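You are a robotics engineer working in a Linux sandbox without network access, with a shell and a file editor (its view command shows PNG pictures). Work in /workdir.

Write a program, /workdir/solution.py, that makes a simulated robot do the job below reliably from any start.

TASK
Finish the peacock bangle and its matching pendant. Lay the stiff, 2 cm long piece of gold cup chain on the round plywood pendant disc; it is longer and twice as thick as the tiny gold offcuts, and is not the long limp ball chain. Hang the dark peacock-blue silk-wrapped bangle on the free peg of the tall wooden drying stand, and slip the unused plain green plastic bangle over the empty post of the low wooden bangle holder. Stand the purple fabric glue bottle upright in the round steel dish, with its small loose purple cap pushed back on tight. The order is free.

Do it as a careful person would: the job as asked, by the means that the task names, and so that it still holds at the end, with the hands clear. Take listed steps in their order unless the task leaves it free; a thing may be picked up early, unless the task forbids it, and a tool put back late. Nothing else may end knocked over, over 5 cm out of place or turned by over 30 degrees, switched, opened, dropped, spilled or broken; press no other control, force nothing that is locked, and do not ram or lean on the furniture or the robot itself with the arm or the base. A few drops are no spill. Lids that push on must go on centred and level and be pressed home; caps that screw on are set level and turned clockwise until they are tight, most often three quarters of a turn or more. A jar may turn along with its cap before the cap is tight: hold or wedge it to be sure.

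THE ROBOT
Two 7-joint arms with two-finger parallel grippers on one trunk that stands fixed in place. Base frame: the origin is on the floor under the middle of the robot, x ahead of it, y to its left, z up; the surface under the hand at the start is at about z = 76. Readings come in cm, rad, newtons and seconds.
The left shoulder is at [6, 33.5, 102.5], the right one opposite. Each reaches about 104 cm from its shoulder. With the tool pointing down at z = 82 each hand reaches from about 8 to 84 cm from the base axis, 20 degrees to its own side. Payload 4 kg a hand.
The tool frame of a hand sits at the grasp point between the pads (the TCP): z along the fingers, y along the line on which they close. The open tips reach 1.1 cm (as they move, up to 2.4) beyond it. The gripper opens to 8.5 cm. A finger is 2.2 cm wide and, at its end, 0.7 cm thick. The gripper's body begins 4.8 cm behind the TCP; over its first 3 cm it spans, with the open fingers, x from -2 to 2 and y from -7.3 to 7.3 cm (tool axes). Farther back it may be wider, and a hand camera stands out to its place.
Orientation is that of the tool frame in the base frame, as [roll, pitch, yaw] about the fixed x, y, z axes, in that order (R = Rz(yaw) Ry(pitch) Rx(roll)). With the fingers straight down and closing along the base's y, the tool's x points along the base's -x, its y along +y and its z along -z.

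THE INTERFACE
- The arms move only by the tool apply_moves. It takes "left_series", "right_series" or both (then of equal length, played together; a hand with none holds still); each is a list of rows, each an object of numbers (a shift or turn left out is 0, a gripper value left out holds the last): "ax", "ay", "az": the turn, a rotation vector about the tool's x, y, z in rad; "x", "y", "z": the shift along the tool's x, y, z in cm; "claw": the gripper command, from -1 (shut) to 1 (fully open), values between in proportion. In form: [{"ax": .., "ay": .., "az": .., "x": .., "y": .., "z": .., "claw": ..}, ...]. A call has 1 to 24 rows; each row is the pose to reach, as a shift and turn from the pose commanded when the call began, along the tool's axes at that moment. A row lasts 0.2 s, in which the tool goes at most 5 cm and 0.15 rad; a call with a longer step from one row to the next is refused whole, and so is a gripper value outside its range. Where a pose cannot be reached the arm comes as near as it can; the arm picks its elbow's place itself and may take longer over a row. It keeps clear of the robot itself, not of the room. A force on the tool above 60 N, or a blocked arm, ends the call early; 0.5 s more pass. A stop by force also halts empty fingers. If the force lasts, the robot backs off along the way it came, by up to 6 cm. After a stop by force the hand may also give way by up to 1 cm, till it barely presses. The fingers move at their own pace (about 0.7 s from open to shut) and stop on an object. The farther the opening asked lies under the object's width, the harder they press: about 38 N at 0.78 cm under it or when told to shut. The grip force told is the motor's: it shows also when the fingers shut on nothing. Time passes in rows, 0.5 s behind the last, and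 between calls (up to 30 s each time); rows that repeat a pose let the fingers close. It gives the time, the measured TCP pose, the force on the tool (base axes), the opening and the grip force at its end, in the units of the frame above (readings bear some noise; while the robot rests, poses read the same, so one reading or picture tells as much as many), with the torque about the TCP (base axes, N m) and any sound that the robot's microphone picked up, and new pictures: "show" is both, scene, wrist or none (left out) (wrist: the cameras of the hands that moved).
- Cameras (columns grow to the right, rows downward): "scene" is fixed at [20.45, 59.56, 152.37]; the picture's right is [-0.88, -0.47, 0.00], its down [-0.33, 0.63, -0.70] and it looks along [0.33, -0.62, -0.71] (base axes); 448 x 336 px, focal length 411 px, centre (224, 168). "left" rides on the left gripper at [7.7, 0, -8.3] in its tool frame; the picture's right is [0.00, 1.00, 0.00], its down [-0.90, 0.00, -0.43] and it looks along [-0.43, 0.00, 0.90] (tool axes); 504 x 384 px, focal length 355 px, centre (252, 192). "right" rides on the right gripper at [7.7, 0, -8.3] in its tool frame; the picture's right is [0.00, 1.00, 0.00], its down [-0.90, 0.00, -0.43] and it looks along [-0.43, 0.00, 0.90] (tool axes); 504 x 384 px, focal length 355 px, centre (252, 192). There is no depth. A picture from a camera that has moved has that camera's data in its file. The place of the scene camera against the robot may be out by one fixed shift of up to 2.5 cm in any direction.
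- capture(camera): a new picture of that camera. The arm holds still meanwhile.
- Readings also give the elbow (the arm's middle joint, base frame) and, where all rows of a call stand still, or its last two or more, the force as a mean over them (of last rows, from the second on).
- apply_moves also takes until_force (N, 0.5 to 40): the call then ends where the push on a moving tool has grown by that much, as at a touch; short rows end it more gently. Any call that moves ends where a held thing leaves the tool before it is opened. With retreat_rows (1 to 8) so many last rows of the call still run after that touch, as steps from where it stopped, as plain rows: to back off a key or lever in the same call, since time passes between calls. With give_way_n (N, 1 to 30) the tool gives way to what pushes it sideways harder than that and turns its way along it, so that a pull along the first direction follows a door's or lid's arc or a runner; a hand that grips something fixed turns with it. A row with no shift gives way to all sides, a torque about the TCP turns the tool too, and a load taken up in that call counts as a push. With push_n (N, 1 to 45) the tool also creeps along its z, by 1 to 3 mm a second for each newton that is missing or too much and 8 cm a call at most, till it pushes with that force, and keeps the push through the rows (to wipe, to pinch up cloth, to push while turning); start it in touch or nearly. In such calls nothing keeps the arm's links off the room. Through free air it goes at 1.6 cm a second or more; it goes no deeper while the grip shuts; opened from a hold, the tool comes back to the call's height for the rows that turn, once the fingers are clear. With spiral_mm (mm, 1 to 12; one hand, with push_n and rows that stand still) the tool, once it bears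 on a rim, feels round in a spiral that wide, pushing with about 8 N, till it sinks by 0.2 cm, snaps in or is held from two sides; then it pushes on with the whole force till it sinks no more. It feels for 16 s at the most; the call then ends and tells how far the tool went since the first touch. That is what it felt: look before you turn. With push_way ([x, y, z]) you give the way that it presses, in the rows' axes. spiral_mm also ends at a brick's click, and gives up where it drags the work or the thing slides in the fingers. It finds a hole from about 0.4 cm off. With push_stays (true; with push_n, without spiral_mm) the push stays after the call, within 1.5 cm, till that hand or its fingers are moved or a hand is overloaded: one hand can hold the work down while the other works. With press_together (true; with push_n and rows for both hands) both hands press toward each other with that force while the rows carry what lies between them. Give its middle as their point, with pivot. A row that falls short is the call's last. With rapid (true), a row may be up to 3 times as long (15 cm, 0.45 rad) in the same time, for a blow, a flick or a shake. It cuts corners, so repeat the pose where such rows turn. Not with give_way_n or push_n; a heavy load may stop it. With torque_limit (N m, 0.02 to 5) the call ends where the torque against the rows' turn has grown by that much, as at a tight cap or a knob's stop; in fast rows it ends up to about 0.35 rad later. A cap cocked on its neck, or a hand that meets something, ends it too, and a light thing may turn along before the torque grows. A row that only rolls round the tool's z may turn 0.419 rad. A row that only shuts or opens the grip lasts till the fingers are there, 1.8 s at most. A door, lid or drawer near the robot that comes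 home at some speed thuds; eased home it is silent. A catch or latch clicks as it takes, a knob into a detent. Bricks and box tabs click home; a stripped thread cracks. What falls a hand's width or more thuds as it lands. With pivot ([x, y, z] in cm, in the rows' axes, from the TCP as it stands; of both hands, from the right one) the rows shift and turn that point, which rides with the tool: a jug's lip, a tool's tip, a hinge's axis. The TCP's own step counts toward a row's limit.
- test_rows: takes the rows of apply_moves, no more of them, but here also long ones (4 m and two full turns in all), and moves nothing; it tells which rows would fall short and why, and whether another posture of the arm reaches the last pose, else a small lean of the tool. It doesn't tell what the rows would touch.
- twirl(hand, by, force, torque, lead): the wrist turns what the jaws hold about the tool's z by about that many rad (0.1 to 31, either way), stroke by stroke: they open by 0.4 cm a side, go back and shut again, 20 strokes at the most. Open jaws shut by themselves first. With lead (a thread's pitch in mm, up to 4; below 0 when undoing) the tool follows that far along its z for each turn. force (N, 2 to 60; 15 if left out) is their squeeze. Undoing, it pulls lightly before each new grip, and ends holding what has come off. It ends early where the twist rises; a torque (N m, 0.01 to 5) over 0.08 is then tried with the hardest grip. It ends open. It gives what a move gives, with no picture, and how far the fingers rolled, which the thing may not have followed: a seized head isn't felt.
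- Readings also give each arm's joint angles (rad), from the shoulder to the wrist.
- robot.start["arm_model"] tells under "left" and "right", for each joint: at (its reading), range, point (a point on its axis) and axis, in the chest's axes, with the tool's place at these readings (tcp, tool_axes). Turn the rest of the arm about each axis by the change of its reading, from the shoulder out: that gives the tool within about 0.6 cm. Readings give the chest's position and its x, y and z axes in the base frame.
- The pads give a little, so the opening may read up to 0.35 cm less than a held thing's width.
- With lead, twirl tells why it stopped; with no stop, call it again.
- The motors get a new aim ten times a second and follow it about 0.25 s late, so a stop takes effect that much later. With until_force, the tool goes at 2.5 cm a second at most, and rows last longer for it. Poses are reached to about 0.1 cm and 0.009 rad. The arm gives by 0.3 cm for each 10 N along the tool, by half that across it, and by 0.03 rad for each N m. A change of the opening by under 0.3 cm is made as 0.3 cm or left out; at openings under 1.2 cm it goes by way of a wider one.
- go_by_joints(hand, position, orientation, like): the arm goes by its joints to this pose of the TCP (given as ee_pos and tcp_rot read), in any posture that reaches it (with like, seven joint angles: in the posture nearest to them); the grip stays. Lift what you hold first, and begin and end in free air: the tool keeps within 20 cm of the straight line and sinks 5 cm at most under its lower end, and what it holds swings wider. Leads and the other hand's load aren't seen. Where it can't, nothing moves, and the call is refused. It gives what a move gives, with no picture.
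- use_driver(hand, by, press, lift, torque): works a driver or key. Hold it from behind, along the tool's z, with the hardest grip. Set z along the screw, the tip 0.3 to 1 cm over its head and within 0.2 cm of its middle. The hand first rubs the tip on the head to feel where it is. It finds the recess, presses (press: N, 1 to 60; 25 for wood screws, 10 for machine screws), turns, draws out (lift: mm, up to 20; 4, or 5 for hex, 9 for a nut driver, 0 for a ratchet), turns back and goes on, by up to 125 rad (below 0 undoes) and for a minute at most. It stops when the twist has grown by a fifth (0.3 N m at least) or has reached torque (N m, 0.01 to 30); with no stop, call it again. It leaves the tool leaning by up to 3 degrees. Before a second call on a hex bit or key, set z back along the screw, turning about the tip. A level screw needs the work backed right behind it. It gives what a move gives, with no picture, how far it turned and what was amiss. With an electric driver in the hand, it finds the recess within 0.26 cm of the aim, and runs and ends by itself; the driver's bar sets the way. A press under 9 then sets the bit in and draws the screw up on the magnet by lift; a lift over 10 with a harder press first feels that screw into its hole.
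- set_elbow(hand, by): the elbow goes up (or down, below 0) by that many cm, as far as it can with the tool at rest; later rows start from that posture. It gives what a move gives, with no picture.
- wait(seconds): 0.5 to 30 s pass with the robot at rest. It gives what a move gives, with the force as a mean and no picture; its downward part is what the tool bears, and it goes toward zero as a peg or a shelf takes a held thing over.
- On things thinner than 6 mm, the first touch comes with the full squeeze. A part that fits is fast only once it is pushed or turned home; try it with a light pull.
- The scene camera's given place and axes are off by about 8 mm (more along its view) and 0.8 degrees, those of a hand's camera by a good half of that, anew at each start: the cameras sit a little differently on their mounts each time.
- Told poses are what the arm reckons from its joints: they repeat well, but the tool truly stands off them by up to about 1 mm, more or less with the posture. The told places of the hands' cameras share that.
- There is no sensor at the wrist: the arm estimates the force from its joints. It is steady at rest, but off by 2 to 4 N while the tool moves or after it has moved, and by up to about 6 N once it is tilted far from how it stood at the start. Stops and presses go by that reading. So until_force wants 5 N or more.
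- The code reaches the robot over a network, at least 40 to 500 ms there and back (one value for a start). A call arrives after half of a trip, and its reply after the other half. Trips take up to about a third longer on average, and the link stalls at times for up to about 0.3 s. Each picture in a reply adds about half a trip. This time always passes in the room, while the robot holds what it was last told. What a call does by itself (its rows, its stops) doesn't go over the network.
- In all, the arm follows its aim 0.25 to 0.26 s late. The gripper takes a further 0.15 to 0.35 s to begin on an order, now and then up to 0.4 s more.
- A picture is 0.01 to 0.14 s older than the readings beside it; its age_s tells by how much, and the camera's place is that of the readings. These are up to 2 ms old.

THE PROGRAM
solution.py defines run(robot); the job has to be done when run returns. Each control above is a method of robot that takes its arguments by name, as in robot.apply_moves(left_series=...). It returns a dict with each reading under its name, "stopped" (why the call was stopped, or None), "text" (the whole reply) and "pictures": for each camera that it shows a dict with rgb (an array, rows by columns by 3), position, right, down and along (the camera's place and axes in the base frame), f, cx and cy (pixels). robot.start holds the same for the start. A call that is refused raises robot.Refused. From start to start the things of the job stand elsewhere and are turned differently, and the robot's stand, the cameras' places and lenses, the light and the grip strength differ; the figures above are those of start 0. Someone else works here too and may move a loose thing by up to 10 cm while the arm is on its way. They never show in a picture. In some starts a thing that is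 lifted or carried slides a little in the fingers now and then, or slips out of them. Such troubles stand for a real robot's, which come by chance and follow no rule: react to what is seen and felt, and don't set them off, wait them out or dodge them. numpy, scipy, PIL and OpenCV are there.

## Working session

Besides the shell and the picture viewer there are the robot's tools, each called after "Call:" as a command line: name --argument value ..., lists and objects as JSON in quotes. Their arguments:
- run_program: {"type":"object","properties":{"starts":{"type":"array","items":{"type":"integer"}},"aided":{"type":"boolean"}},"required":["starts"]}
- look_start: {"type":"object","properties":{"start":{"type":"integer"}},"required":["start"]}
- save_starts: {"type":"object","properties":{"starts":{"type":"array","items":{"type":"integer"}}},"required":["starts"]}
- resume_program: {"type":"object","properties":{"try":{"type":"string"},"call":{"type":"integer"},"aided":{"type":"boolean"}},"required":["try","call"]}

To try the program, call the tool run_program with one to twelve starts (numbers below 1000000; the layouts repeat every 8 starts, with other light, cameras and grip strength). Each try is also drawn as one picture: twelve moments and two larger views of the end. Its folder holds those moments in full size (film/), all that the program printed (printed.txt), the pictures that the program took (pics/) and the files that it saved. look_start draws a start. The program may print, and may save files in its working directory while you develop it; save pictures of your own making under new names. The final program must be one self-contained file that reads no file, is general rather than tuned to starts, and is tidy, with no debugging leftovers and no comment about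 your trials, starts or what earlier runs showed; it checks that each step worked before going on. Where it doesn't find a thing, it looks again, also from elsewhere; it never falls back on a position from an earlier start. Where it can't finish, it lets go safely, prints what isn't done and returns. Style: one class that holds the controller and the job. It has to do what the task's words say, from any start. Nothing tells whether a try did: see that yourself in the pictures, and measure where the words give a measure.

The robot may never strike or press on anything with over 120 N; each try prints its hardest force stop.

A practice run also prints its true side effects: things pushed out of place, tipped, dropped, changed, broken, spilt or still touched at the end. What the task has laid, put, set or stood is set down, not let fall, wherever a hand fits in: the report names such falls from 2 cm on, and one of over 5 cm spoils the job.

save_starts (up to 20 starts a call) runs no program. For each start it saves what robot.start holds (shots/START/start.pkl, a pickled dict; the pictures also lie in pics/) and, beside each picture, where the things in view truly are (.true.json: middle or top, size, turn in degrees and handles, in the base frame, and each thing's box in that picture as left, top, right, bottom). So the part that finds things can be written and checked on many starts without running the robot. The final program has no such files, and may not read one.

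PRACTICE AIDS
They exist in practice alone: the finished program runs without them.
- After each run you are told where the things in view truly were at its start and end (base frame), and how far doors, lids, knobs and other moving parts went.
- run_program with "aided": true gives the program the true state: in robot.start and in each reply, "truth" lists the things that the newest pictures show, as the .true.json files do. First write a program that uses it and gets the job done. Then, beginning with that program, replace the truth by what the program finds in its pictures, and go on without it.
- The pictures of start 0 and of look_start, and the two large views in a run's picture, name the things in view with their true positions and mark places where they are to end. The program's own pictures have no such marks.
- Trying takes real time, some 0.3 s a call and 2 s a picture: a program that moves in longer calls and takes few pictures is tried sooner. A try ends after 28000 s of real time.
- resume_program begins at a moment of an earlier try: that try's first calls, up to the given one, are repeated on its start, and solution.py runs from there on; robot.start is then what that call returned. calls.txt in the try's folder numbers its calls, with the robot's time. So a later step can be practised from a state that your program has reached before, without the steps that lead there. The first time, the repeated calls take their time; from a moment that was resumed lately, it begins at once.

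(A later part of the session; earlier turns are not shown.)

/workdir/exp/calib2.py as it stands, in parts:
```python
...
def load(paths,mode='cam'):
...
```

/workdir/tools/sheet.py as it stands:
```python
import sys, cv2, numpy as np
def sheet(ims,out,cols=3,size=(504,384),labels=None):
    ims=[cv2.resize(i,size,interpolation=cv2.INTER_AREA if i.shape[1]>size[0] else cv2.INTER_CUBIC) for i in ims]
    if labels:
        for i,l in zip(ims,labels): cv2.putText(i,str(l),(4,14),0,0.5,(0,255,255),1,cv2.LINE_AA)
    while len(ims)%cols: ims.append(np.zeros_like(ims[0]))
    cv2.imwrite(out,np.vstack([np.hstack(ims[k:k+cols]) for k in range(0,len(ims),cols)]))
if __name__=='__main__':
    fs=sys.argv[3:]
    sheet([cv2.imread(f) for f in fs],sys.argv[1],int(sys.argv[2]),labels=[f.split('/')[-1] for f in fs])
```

View /workdir/view/a.png

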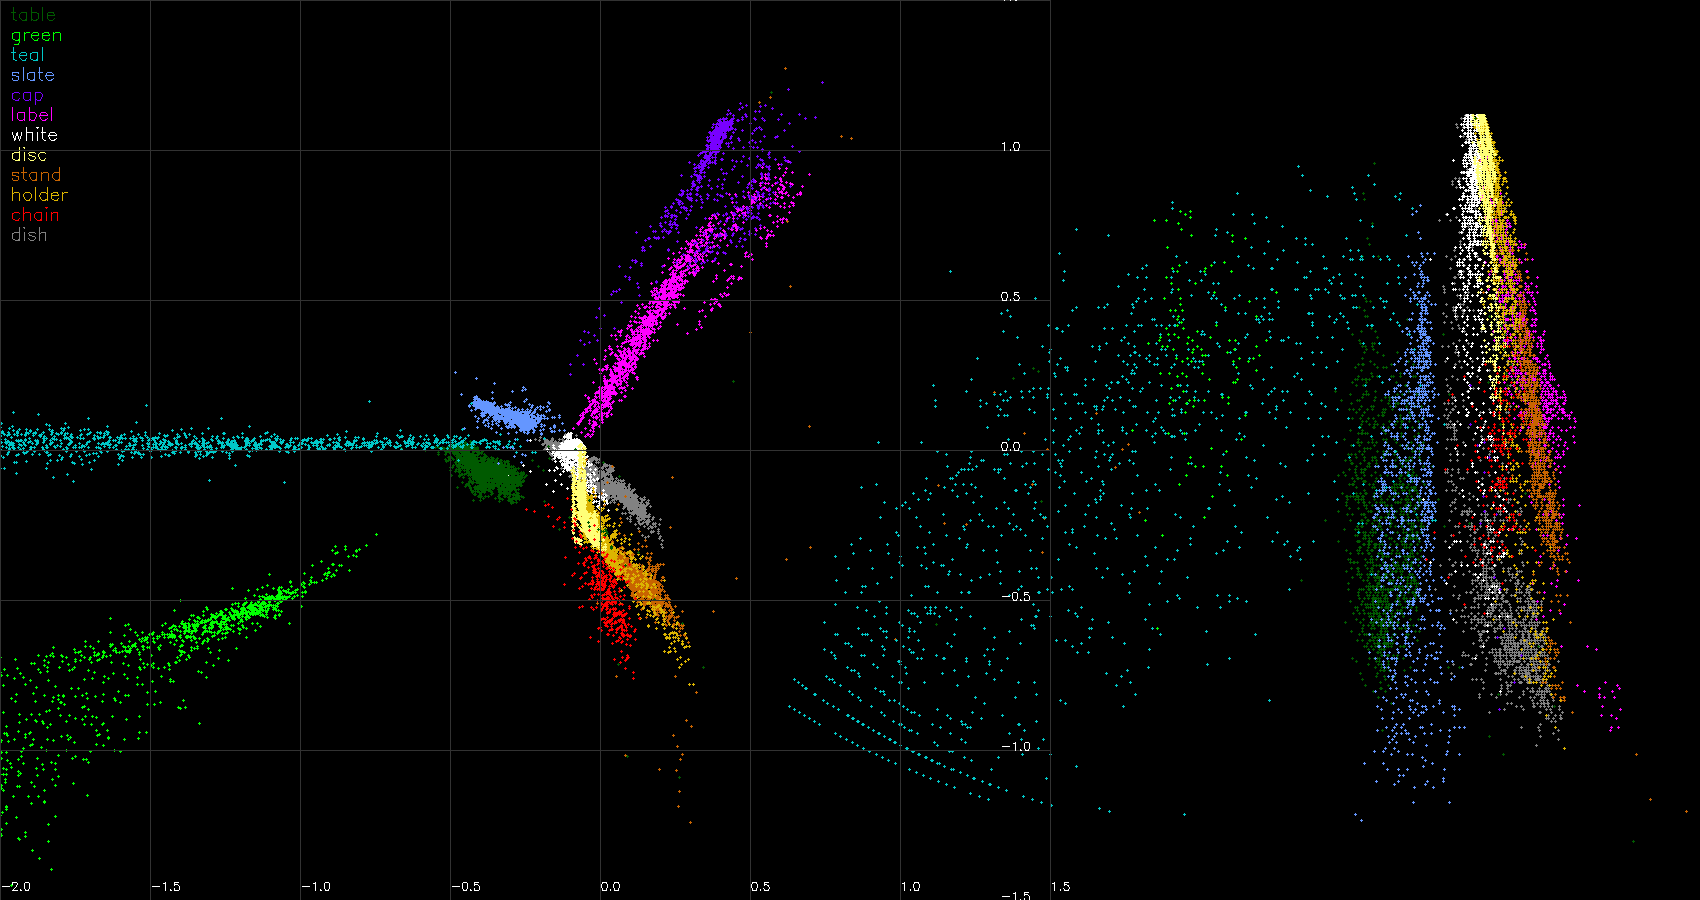

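```bash
cd /workdir; ls; cat exp/base.py; cat exp/calib2.py
```

```text
exp
pics
runs
shots
solution.py
start0
tools
view
import time, pickle, os
import numpy as np, cv2
from scipy.spatial.transform import Rotation as Rot

def unit(v):
    v=np.asarray(v,float); return v/np.linalg.norm(v)

def tool_frame(heading, tilt, flip=False):
    """fingers lean by tilt towards heading; camera on the upper side (flip: lower side)"""
    h=np.array([np.cos(heading),np.sin(heading),0]); up=np.array([0,0,1.])
    z=np.sin(tilt)*h-np.cos(tilt)*up; x=np.cos(tilt)*h+np.sin(tilt)*up
    if flip: x=-x
    return np.column_stack([x,np.cross(z,x),z])

class B:
    def __init__(s,robot):
        s.r=robot; s.st=dict(robot.start); s.log=[]
    def up(s,rep):
        s.st.update({k:v for k,v in rep.items()}); return rep
    def pose(s,h):
        return np.array(s.st[h+'_ee_pos'],float), Rot.from_euler('xyz',s.st[h+'_tcp_rot']).as_matrix()
    def move(s,h,p=None,R=None,claw=None,step=4.0,turn=0.13,hold=0,**kw):
        p0,R0=s.pose(h)
        p=p0 if p is None else np.array(p,float); R=R0 if R is None else R
        rv=Rot.from_matrix(R0.T@R).as_rotvec()
        n=max(1,int(np.ceil(max(np.linalg.norm(p-p0)/step,np.linalg.norm(rv)/turn))))
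        m=min(n,24-hold)
        rows=[]
        for i in list(range(1,m+1))+[m]*hold:
            d=R0.T@(p-p0)*i/n; a=rv*i/n
            row=dict(x=d[0],y=d[1],z=d[2],ax=a[0],ay=a[1],az=a[2])
            if claw is not None: row['claw']=claw
            rows.append({k:float(v) for k,v in row.items()})
        rep=s.up(s.r.apply_moves(**{h+'_series':rows},**kw))
        if m<n and not rep['stopped']: return s.move(h,p,R,claw,step,turn,hold,**kw)
        p1,R1=s.pose(h)
        print(h,'move',np.round(p,2),'err',np.round(p1-p,2),round(Rot.from_matrix(R1.T@R).magnitude(),4),'stop',rep['stopped'],'F',s.st[h+'_ft_force'],'open',s.st[h+'_opening'],s.st[h+'_grasp_force'],'q',s.st[h+'_joint angles'],'t',s.st['time_s'])
        return rep
    def joints(s,h,p,R,like=None):
        kw={} if like is None else dict(like=[float(a) for a in like])
        rep=s.up(s.r.go_by_joints(hand=h,position=[float(a) for a in p],orientation=[float(a) for a in Rot.from_matrix(R).as_euler('xyz')],**kw))
        p1,R1=s.pose(h)
        print(h,'joints',np.round(p,2),'err',np.round(p1-p,2),'stop',rep['stopped'],'q',s.st[h+'_joint angles'],'t',s.st['time_s'])
        return rep
    def shot(s,cam,tag=''):
        rep=s.up(s.r.capture(camera=cam))
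        d={k:v for k,v in s.st.items() if k not in('pictures','arm_model','text')}
        d['pic']=rep['pictures'][cam]; d['cam']=cam; d['tag']=tag
        s.log.append(d); return d
    def save(s):
        pickle.dump(dict(log=s.log,start={k:v for k,v in s.r.start.items()}),open('log.pkl','wb'))

def tip(w): return 1.1+np.sqrt(5.75**2-(3.7-(8.5-w)/2)**2)-4.4
def claw(w): return float(np.clip(w/4.25-1,-1,1))
def corner_tcp(R,point,w):
    """TCP that puts the lowest pad corner at point"""
    sx=-np.sign(R[2,0]) if abs(R[2,0])>0.02 else 0
    return np.array(point,float)-R[:,2]*tip(w)-R[:,0]*1.1*sx
import pickle, sys, time, numpy as np, cv2
from scipy.spatial.transform import Rotation as Rot
from scipy.optimize import least_squares
np.set_printoptions(precision=3,suppress=True,linewidth=150)
sift=cv2.SIFT_create(1500,contrastThreshold=0.01)
def load(paths,mode='cam'):
    V=[]
    for n,path in enumerate(paths):
        L=pickle.load(open(path,'rb')); log=L['log']
        if n==0: log=[dict(L['start'],cam=h,pic=L['start']['pictures'][h],tag='') for h in ('left','right')]+log
        for d in log:
            cam=d['cam']
            if cam=='scene' or d['tag']: continue
            p=d['pic']; Rc=np.column_stack([p['right'],p['down'],p['along']]); c=np.array(p['position'])
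            Rt=Rot.from_euler('xyz',d[cam+'_tcp_rot']).as_matrix(); pt=np.array(d[cam+'_ee_pos'])
            if mode=='tcp': Rc=Rt@Rot.from_rotvec([-0.3495,-0.349,1.540]).as_matrix(); c=pt+Rt@[7.68,0,-8.27]
            V.append(dict(R=Rc,c=c,f=p['f'],rgb=p['rgb'],h=int(cam=='right'),Rt=Rt,pt=pt,w=d[cam+'_opening'],src=path))
    return V
def pose(v,x):
    m=x[6*v['h']:6*v['h']+6]; return v['R']@Rot.from_rotvec(m[3:]).as_matrix(), v['c']+v['R']@m[:3]
def back(v,uv,x,z=None):
    R,c=pose(v,x); d=np.c_[(uv-[251.5,191.5])/v['f'],np.ones(len(uv))]@R.T
    return (c+d*(((76+x[12] if z is None else z)-c[2])/d[:,2:]))[:,:2]
def calib(V,zs=0.3,verbose=False):
    for v in V:
        hsv=cv2.cvtColor(cv2.blur(v['rgb'],(5,5)),cv2.COLOR_RGB2HSV)
        m=cv2.inRange(hsv,(50,30,25),(100,170,255)); m=cv2.erode(m,np.ones((7,7))); m[240:,:135]=0; m[240:,-135:]=0
        if v['w']<8: m[215:]=0
        k,v['de']=sift.detectAndCompute(cv2.cvtColor(v['rgb'],cv2.COLOR_RGB2GRAY),m); v['k']=np.array([a.pt for a in k])-0.25
    M=[]; x0=np.zeros(13)
    for i in range(len(V)):
        for j in range(i):
            if min(len(V[i]['k']),len(V[j]['k']))<10: continue
            mm=[a for a,b in cv2.BFMatcher().knnMatch(V[i]['de'],V[j]['de'],k=2) if a.distance<0.8*b.distance]
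            if len(mm)<8: continue
            a=V[i]['k'][[m.queryIdx for m in mm]]; b=V[j]['k'][[m.trainIdx for m in mm]]
            A=back(V[i],a,x0); Bb=back(V[j],b,x0); ok=np.linalg.norm(A-Bb,axis=1)<3
            if ok.sum()<8: continue
            H,inl=cv2.estimateAffine2D(A[ok],Bb[ok],ransacReprojThreshold=0.2); inl=np.flatnonzero(inl.ravel())
            if len(inl)>=10:
                inl=np.random.default_rng(0).permutation(inl)[:40]; M.append((i,j,a[ok][inl],b[ok][inl]))
    def res(x):
        return np.concatenate([(back(V[i],a,x)-back(V[j],b,x)).ravel() for i,j,a,b in M]+[x*0.3/np.array([.5,.5,.5,.01,.01,.01]*2+[zs])])
    r=least_squares(res,x0,loss='soft_l1',f_scale=0.1)
    pair=np.array([np.median(back(V[i],a,r.x)-back(V[j],b,r.x),axis=0) for i,j,a,b in M])
    print(len(M),'pairs',r.x,'rms %.3f pair rms %.3f'%(np.sqrt(np.mean(r.fun**2)),np.sqrt(np.mean(pair**2))))
    return r.x
if __name__=='__main__':
    for s in (8,3,5,4,14,15):
        for mode in ('cam','tcp'):
            t=time.time(); V=load([f'runs/009_start{s}/log.pkl'],mode); print(s,mode,end=' '); x=calib(V)
```

```bash
cd /workdir; cat exp/col.py; cat exp/over.py; ls exp runs shots; cat solution.py | tail -40
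```

```text
import sys,os; sys.path.insert(0,'exp')
from calib2 import *
TR={8:((0,-5),(38.6,-6.3,-48),(38.7,14.1),(91,-20.3)),3:((0,0),(36.8,11.5,0),(47.7,13.9),(91.4,-18.2)),5:((5,5),(76.3,29.7,6),(50.1,22.2),(93.2,-8.5)),
4:((-5,0),(66.4,5.7,51),(42.3,8.9),(81.4,-12.5)),14:((5,-5),(48.1,-6.2,-139),(53.5,7.3),(92.3,-22.5)),15:((-5,0),(40.8,18.7,-19),(32.8,7.4),(85.5,-13.6))}
def get():
    if not os.path.exists('exp/sv.pkl'):
        D={}
        for s in TR:
            V=load([f'runs/009_start{s}/log.pkl']); x=calib(V); D[s]=([{k:a for k,a in v.items() if k not in('de','k')} for v in V],x)
        pickle.dump(D,open('exp/sv.pkl','wb'))
    return pickle.load(open('exp/sv.pkl','rb'))
if __name__=='__main__':
  D=get(); rng=np.random.default_rng(0)
  cols=dict(table=(0,90,0),green=(0,255,0),teal=(200,200,0),slate=(255,150,100),cap=(255,0,120),label=(255,0,255),white=(255,255,255),disc=(120,255,255),stand=(0,100,200),holder=(0,180,220),chain=(0,0,255),dish=(130,130,130))
  S={k:[] for k in cols}
  for s,(V,x) in D.items():
    (dx,dy),ch,di,dish=TR[s]; o=np.array([dx,dy,0])
    def arc(c,r,z,a0,a1): a=np.radians(rng.uniform(a0,a1,60)); return np.c_[c[0]+r*np.cos(a),c[1]+r*np.sin(a),np.full(60,z)]
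    def box(c,h): return np.array(c)+rng.uniform(-1,1,(60,3))*h
    t=rng.uniform(-.9,.9,60)
    P=dict(table=np.vstack([box([60,-8,76],[3,7,0])+o,box([88,15,76],[6,10,0])+o,box([35,-25,76],[0,5,0])+o+[3,0,0]]),green=arc((73.55,-5.4),3.2,76.6,180,360)+o,teal=arc((75.1,14.2),3.2,76.7,-40,120)+o,slate=arc((75.1,14.2),3.2,76.7,150,300)+o,
       cap=box([52,1,77.5],[.2,.2,1])+o,label=box([71,.5,77.9],[3,1.2,0])+o,white=box([64.2,0,77.9],[1,.6,0])+o,disc=box([*di,76.3],[2,2,0]),stand=box([50,-30,77.4],[3,4,0])+o,holder=box([46,31,77.4],[3,4,0])+o,
       chain=np.c_[ch[0]+t*np.cos(np.radians(ch[2])),ch[1]+t*np.sin(np.radians(ch[2])),np.full(60,76.2)][:0 if s==3 else 60],dish=box([*dish,78.5],[3,3,0]))
    for h in (0,1):
      px=np.concatenate([cv2.blur(v['rgb'],(5,5))[::6,::6].reshape(-1,3) for v in V if v['h']==h]).astype(float)+1
      hsv=cv2.cvtColor(px[None].astype(np.uint8),cv2.COLOR_RGB2HSV)[0]; tb=px[(hsv[:,0]>50)&(hsv[:,0]<100)&(hsv[:,2]>40)&(hsv[:,2]<130)]
      wb=np.median(np.log(tb/tb[:,1:2]),axis=0); print(s,h,'table r/g b/g',np.exp(wb),len(tb))
      for v in V:
        if v['h']!=h: continue
        R,c=pose(v,x); im=cv2.GaussianBlur(v['rgb'],(0,0),0.7)
        for k,p in P.items():
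            q=(p-c)@R; uv=np.round(q[:,:2]/q[:,2:]*v['f']+[251.5,191.5]).astype(int)
            ok=(uv[:,0]>=0)&(uv[:,0]<504)&(uv[:,1]>=0)&(uv[:,1]<384)&((uv[:,1]<230)|(abs(uv[:,0]-252)<100))
            S[k].append(im[uv[ok,1],uv[ok,0]]*np.array([0.66,1,0.92])/np.exp(wb))
  im=np.zeros((900,1700,3),np.uint8)
  for k in ['dish','label','white','stand','holder','disc','table','slate','teal','green','cap','chain']:
    a=np.concatenate(S[k]); l=np.log(a+6); u=l[:,0]-l[:,1]; w=l[:,2]-l[:,1]
    for i in rng.permutation(len(a))[:1500]:
        cv2.circle(im,(int(600+u[i]*300),int(450-w[i]*300)),1,cols[k],-1)
        if abs(w[i])<0.5: cv2.circle(im,(int(1500+u[i]*300),int(880-a[i,1]*3)),1,cols[k],-1)
    cv2.putText(im,k,(10,20+20*list(cols).index(k)),0,0.6,cols[k],1)
  for g in np.arange(-2,1.6,.5):
    cv2.line(im,(int(600+g*300),0),(int(600+g*300),900),(50,50,50)); cv2.putText(im,str(g),(int(600+g*300),890),0,0.4,(255,255,255)); cv2.line(im,(0,int(450-g*300)),(1050,int(450-g*300)),(50,50,50)); cv2.putText(im,str(g),(1000,int(450-g*300)),0,0.4,(255,255,255))
  cv2.imwrite('view/a.png',im)
import sys; sys.path.insert(0,'exp')
from calib2 import *
import os
if not os.path.exists('exp/s8.pkl'):
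    V=load(['runs/009_start8/log.pkl','runs/003_start8/log.pkl','runs/005_start8/log.pkl','runs/006_start8/log.pkl','runs/007_start8/log.pkl'])
    x=calib([v for v in V if v['c'][2]>96 and v['w']>8 and v['R'][2,2]<-0.7],0.02)
    pickle.dump(([{k:a for k,a in v.items() if k not in('de','k')} for v in V],x),open('exp/s8.pkl','wb'))
V,x=pickle.load(open('exp/s8.pkl','rb'))
def ortho(v,o,ex,ey,w,h,S=40):
    U,W=np.meshgrid(np.arange(0,w*S)/S,np.arange(0,h*S)/S); P=np.array(o)+U[...,None]*np.array(ex)+W[...,None]*np.array(ey)
    R,c=pose(v,x); q=(P-c)@R; m=(q[...,:2]/q[...,2:]*v['f']+[251.5,191.5]).astype(np.float32)
    im=cv2.remap(v['rgb'][:,:,::-1],m[...,0],m[...,1],cv2.INTER_CUBIC)
    for u in range(w):
        cv2.putText(im,str(u),(u*S-4,10),0,0.35,(0,255,255),1)
        for z in range(h): cv2.circle(im,(u*S,z*S),1,(0,0,255),-1)
    for z in range(h): cv2.putText(im,str(z),(0,z*S+4),0,0.35,(0,255,255),1)
    return im
if __name__=='__main__':
    for i,v in enumerate(V): print(i,v['src'][5:8],v['h'],v['c'].round(0),v['R'][:,2].round(1),v['w'],end=' | ')
exp:
base.py
calib1.py
calib2.py
col.py
o2.py
over.py
s8.pkl
sv.pkl

runs:
002_start5
003_start8
004_start8
005_start8
006_start8
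007_start8
008_start1
009_start14
009_start15
009_start3
009_start4
009_start5
009_start8

shots:
0
1
10
11
12
13
14
15
16
17
18
19
2
3
4
5
6
7
8
9
        kw={} if like is None else dict(like=[float(a) for a in like])
        rep=s.up(s.r.go_by_joints(hand=h,position=[float(a) for a in p],orientation=[float(a) for a in Rot.from_matrix(R).as_euler('xyz')],**kw))
        p1,R1=s.pose(h)
        print(h,'joints',np.round(p,2),'err',np.round(p1-p,2),'stop',rep['stopped'],'q',s.st[h+'_joint angles'],'t',s.st['time_s'])
        return rep
    def shot(s,cam,tag=''):
        rep=s.up(s.r.capture(camera=cam))
        d={k:v for k,v in s.st.items() if k not in('pictures','arm_model','text')}
        d['pic']=rep['pictures'][cam]; d['cam']=cam; d['tag']=tag
        s.log.append(d); return d
    def save(s):
        pickle.dump(dict(log=s.log,start={k:v for k,v in s.r.start.items()}),open('log.pkl','wb'))

def tip(w): return 1.1+np.sqrt(5.75**2-(3.7-(8.5-w)/2)**2)-4.4
def claw(w): return float(np.clip(w/4.25-1,-1,1))
def corner_tcp(R,point,w):
    """TCP that puts the lowest pad corner at point"""
    sx=-np.sign(R[2,0]) if abs(R[2,0])>0.02 else 0
    return np.array(point,float)-R[:,2]*tip(w)-R[:,0]*1.1*sx

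def run(robot):
    import sys; sys.stdout=open('out.txt','w')
    b=B(robot); D=np.radians; Z=np.array([0,0,1.])
    def view(h,x,y,z,hd,tl):
        R=tool_frame(D(hd),D(tl)); return np.array([x,y,z])-R@[7.7,0,-8.3],R
    try:
        for h,s in (('left',1),('right',-1)):
            b.joints(h,[42,s*56,112],tool_frame(D(s*30),D(20)),like=[-0.5,0.2,0,1.7,0,1.0,0])
        for h,s in (('left',1),('right',-1)):
            for x,y,z,hd,tl in ((52,32,124,15,20),(50,10,122,-55,20),(66,2,120,-35,30),(84,6,118,-15,40),(78,28,122,10,28),(66,20,114,55,30),(48,30,116,-5,45)):
                b.move(h,*view(h,x,s*y,z,s*hd,tl)); b.shot(h)
            b.move(h,[42,s*56,112],tool_frame(D(s*30),D(20)))
        if abs(robot.start['left_ee_pos'][0]-45.2)<0.05:
            b.move('right',[58,-14,98],tool_frame(0,0))
            b.move('left',*view('left',58,32,113,-90,115)); b.shot('left','grip')
            b.move('right',[58,-14,98],tool_frame(D(90),0)); b.shot('left','grip')
            b.move('right',claw=-0.9); b.shot('left','grip')
            b.move('right',[58,-14,98],tool_frame(D(-90),0),claw=0); b.shot('left','grip')
    finally:
        b.save(); sys.stdout.flush()
```

```bash
cd /workdir; ls start0 start0/pics runs/009_start8 runs/009_start8/pics | head -80; cat shots/0/pics/000_scene.true.json | head -c 5000; ls shots/0 shots/0/pics
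```

```text
runs/009_start8:
calls.txt
film
film.png
log.pkl
out.txt
pics
printed.txt
solution.py

runs/009_start8/pics:
000_left.json
000_left.png
000_right.json
000_right.png
000_scene.json
000_scene.png
006_left.json
006_left.png
009_left.json
009_left.png
011_left.json
011_left.png
013_left.json
013_left.png
016_left.json
016_left.png
018_left.json
018_left.png
021_left.json
021_left.png
024_right.json
024_right.png
027_right.json
027_right.png
029_right.json
029_right.png
031_right.json
031_right.png
034_right.json
034_right.png
036_right.json
036_right.png
039_right.json
039_right.png
044_left.json
044_left.png
047_left.json
047_left.png
049_left.json
049_left.png
053_left.json
053_left.png

start0:
pics

start0/pics:
000_left.json
000_left.png
000_right.json
000_right.png
000_scene.json
000_scene.png
{"time_s": 0.0, "things": [{"name": "gold cup chain", "centre": [38.6, -6.3, 76.2], "size": [2.0, 0.4, 0.4], "yaw": -48.0, "tilt": 0, "foot_top_z": [76.0, 76.3]}, {"name": "plywood pendant disc", "centre": [38.7, 14.1, 76.1], "size": [6.0, 6.0, 0.3], "yaw": 116.0, "tilt": 0, "foot_top_z": [76.0, 76.3], "box": [225, 244, 253, 269]}, {"name": "peacock silk bangle", "centre": [75.1, 9.2, 76.6], "size": [7.0, 7.0, 1.3], "yaw": -90.0, "tilt": 0, "foot_top_z": [76.0, 77.3], "box": [104, 170, 133, 193]}, {"name": "drying peg", "top": [50.0, -35.5, 92.7], "size": [1.0, 8.4], "yaw": -90.0}, {"name": "plastic bangle", "centre": [73.5, -10.4, 76.6], "size": [6.8, 6.8, 1.2], "yaw": -90.0, "tilt": 0, "foot_top_z": [76.0, 77.2], "box": [154, 129, 179, 146]}, {"name": "front bangle post", "top": [47.4, 26.0, 77.4], "size": [9.0, 9.0], "yaw": -90.0}, {"name": "fabric glue bottle", "centre": [68.2, -4.7, 77.9], "size": [3.8, 3.8, 14.6], "yaw": 94.0, "tilt": 90, "foot_top_z": [75.6, 80.3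], "box": [144, 139, 196, 163]}, {"name": "steel dish", "centre": [91.0, -20.3, 77.6], "size": [9.6, 9.4, 3.1], "yaw": 58.0, "tilt": 0, "foot_top_z": [76.0, 79.1], "box": [120, 86, 152, 109]}, {"name": "beaded silk bangle", "centre": [48.2, -24.5, 89.7], "size": [7.3, 7.3, 1.3], "yaw": -90.0, "tilt": 90, "foot_top_z": [85.1, 94.3], "box": [267, 85, 282, 113]}, {"name": "beaded silk bangle", "centre": [50.6, -24.5, 89.7], "size": [7.3, 7.3, 1.3], "yaw": -90.0, "tilt": 90, "foot_top_z": [85.1, 94.3], "box": [259, 87, 271, 110]}, {"name": "beaded silk bangle", "centre": [53.0, -24.5, 89.7], "size": [7.3, 7.3, 1.3], "yaw": -90.0, "tilt": 90, "foot_top_z": [85.1, 94.3], "box": [250, 82, 262, 107]}, {"name": "plastic bangle", "centre": [56.5, 26.1, 82.9], "size": [6.8, 6.8, 1.2], "yaw": -18.0, "tilt": 1, "foot_top_z": [82.3, 83.6], "box": [117, 231, 151, 262]}, {"name": "plastic bangle", "centre": [56.7, 25.8, 81.7], "size": [6.8, 6.8, 1.2], "yaw": -36.0, "tilt": 1, "foot_top_z": [81.1, 82.4], "box": [119, 235, 152, 264]}, {"name": "drying stand", "centre": [51.0, -30.0, 84.7], "size": [20.0, 12.0, 17.5], "yaw": -90.0, "tilt": 0, "foot_top_z": [76.0, 93.5], "box": [235, 56, 301, 151]}, {"name": "plastic bangle", "centre": [56.6, 26.0, 80.5], "size": [6.8, 6.8, 1.2], "yaw": -54.0, "tilt": 1, "foot_top_z": [79.9, 81.2], "box": [119, 238, 153, 269]}, {"name": "plastic bangle", "centre": [56.4, 25.8, 79.3], "size": [6.8, 6.8, 1.2], "yaw": -72.0, "tilt": 1, "foot_top_z": [78.7, 80.0], "box": [121, 242, 154, 271]}]}shots/0:
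pics
start.pkl

shots/0/pics:
000_left.json
000_left.png
000_left.true.json
000_right.json
000_right.png
000_right.true.json
000_scene.json
000_scene.png
000_scene.true.json
```

View /workdir/start0/pics/000_scene.png

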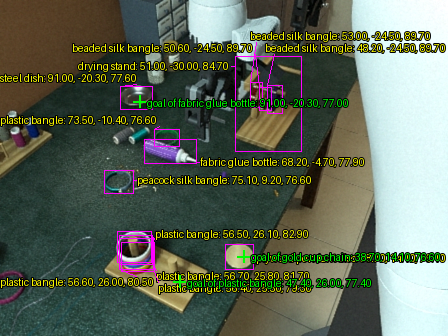

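```bash
cd /workdir; python3 tools/sheet.py view/a.png 4 runs/009_start5/pics/00[6-9]_left.png runs/009_start5/pics/0[1-9]?_*.png runs/009_start5/pics/000_left.png runs/009_start5/pics/000_right.png; python3 - <<'E'
import json,glob
for s in range(8):
    T={}
    for f in glob.glob(f'shots/{s}/pics/*.true.json')+glob.glob(f'shots/{s+8}/pics/*.true.json'):
        for t in json.load(open(f))['things']:
            if t['name'] in('beaded silk bangle',): continue
            if t['name']=='plastic bangle' and t['centre'][2]>77: continue
            T[t['name']]=(t.get('centre',t.get('top'))[:2],t['yaw'])
    print(s,{k[:14]:v for k,v in T.items()})
E
```

```text
0 {'gold cup chain': ([38.6, -6.3], -48.0), 'plywood pendan': ([38.7, 14.1], 116.0), 'peacock silk b': ([75.1, 9.2], -90.0), 'drying peg': ([50.0, -35.5], -90.0), 'plastic bangle': ([73.6, -10.4], -90.0), 'front bangle p': ([47.4, 26.0], -90.0), 'fabric glue bo': ([68.2, -4.7], 94.0), 'steel dish': ([91.0, -20.3], 58.0), 'drying stand': ([51.0, -30.0], -90.0), 'glue cap': ([52.0, -4.0], -90.0)}Traceback (most recent call last):
  File "<stdin>", line 8, in <module>
KeyError: 'yaw'
```

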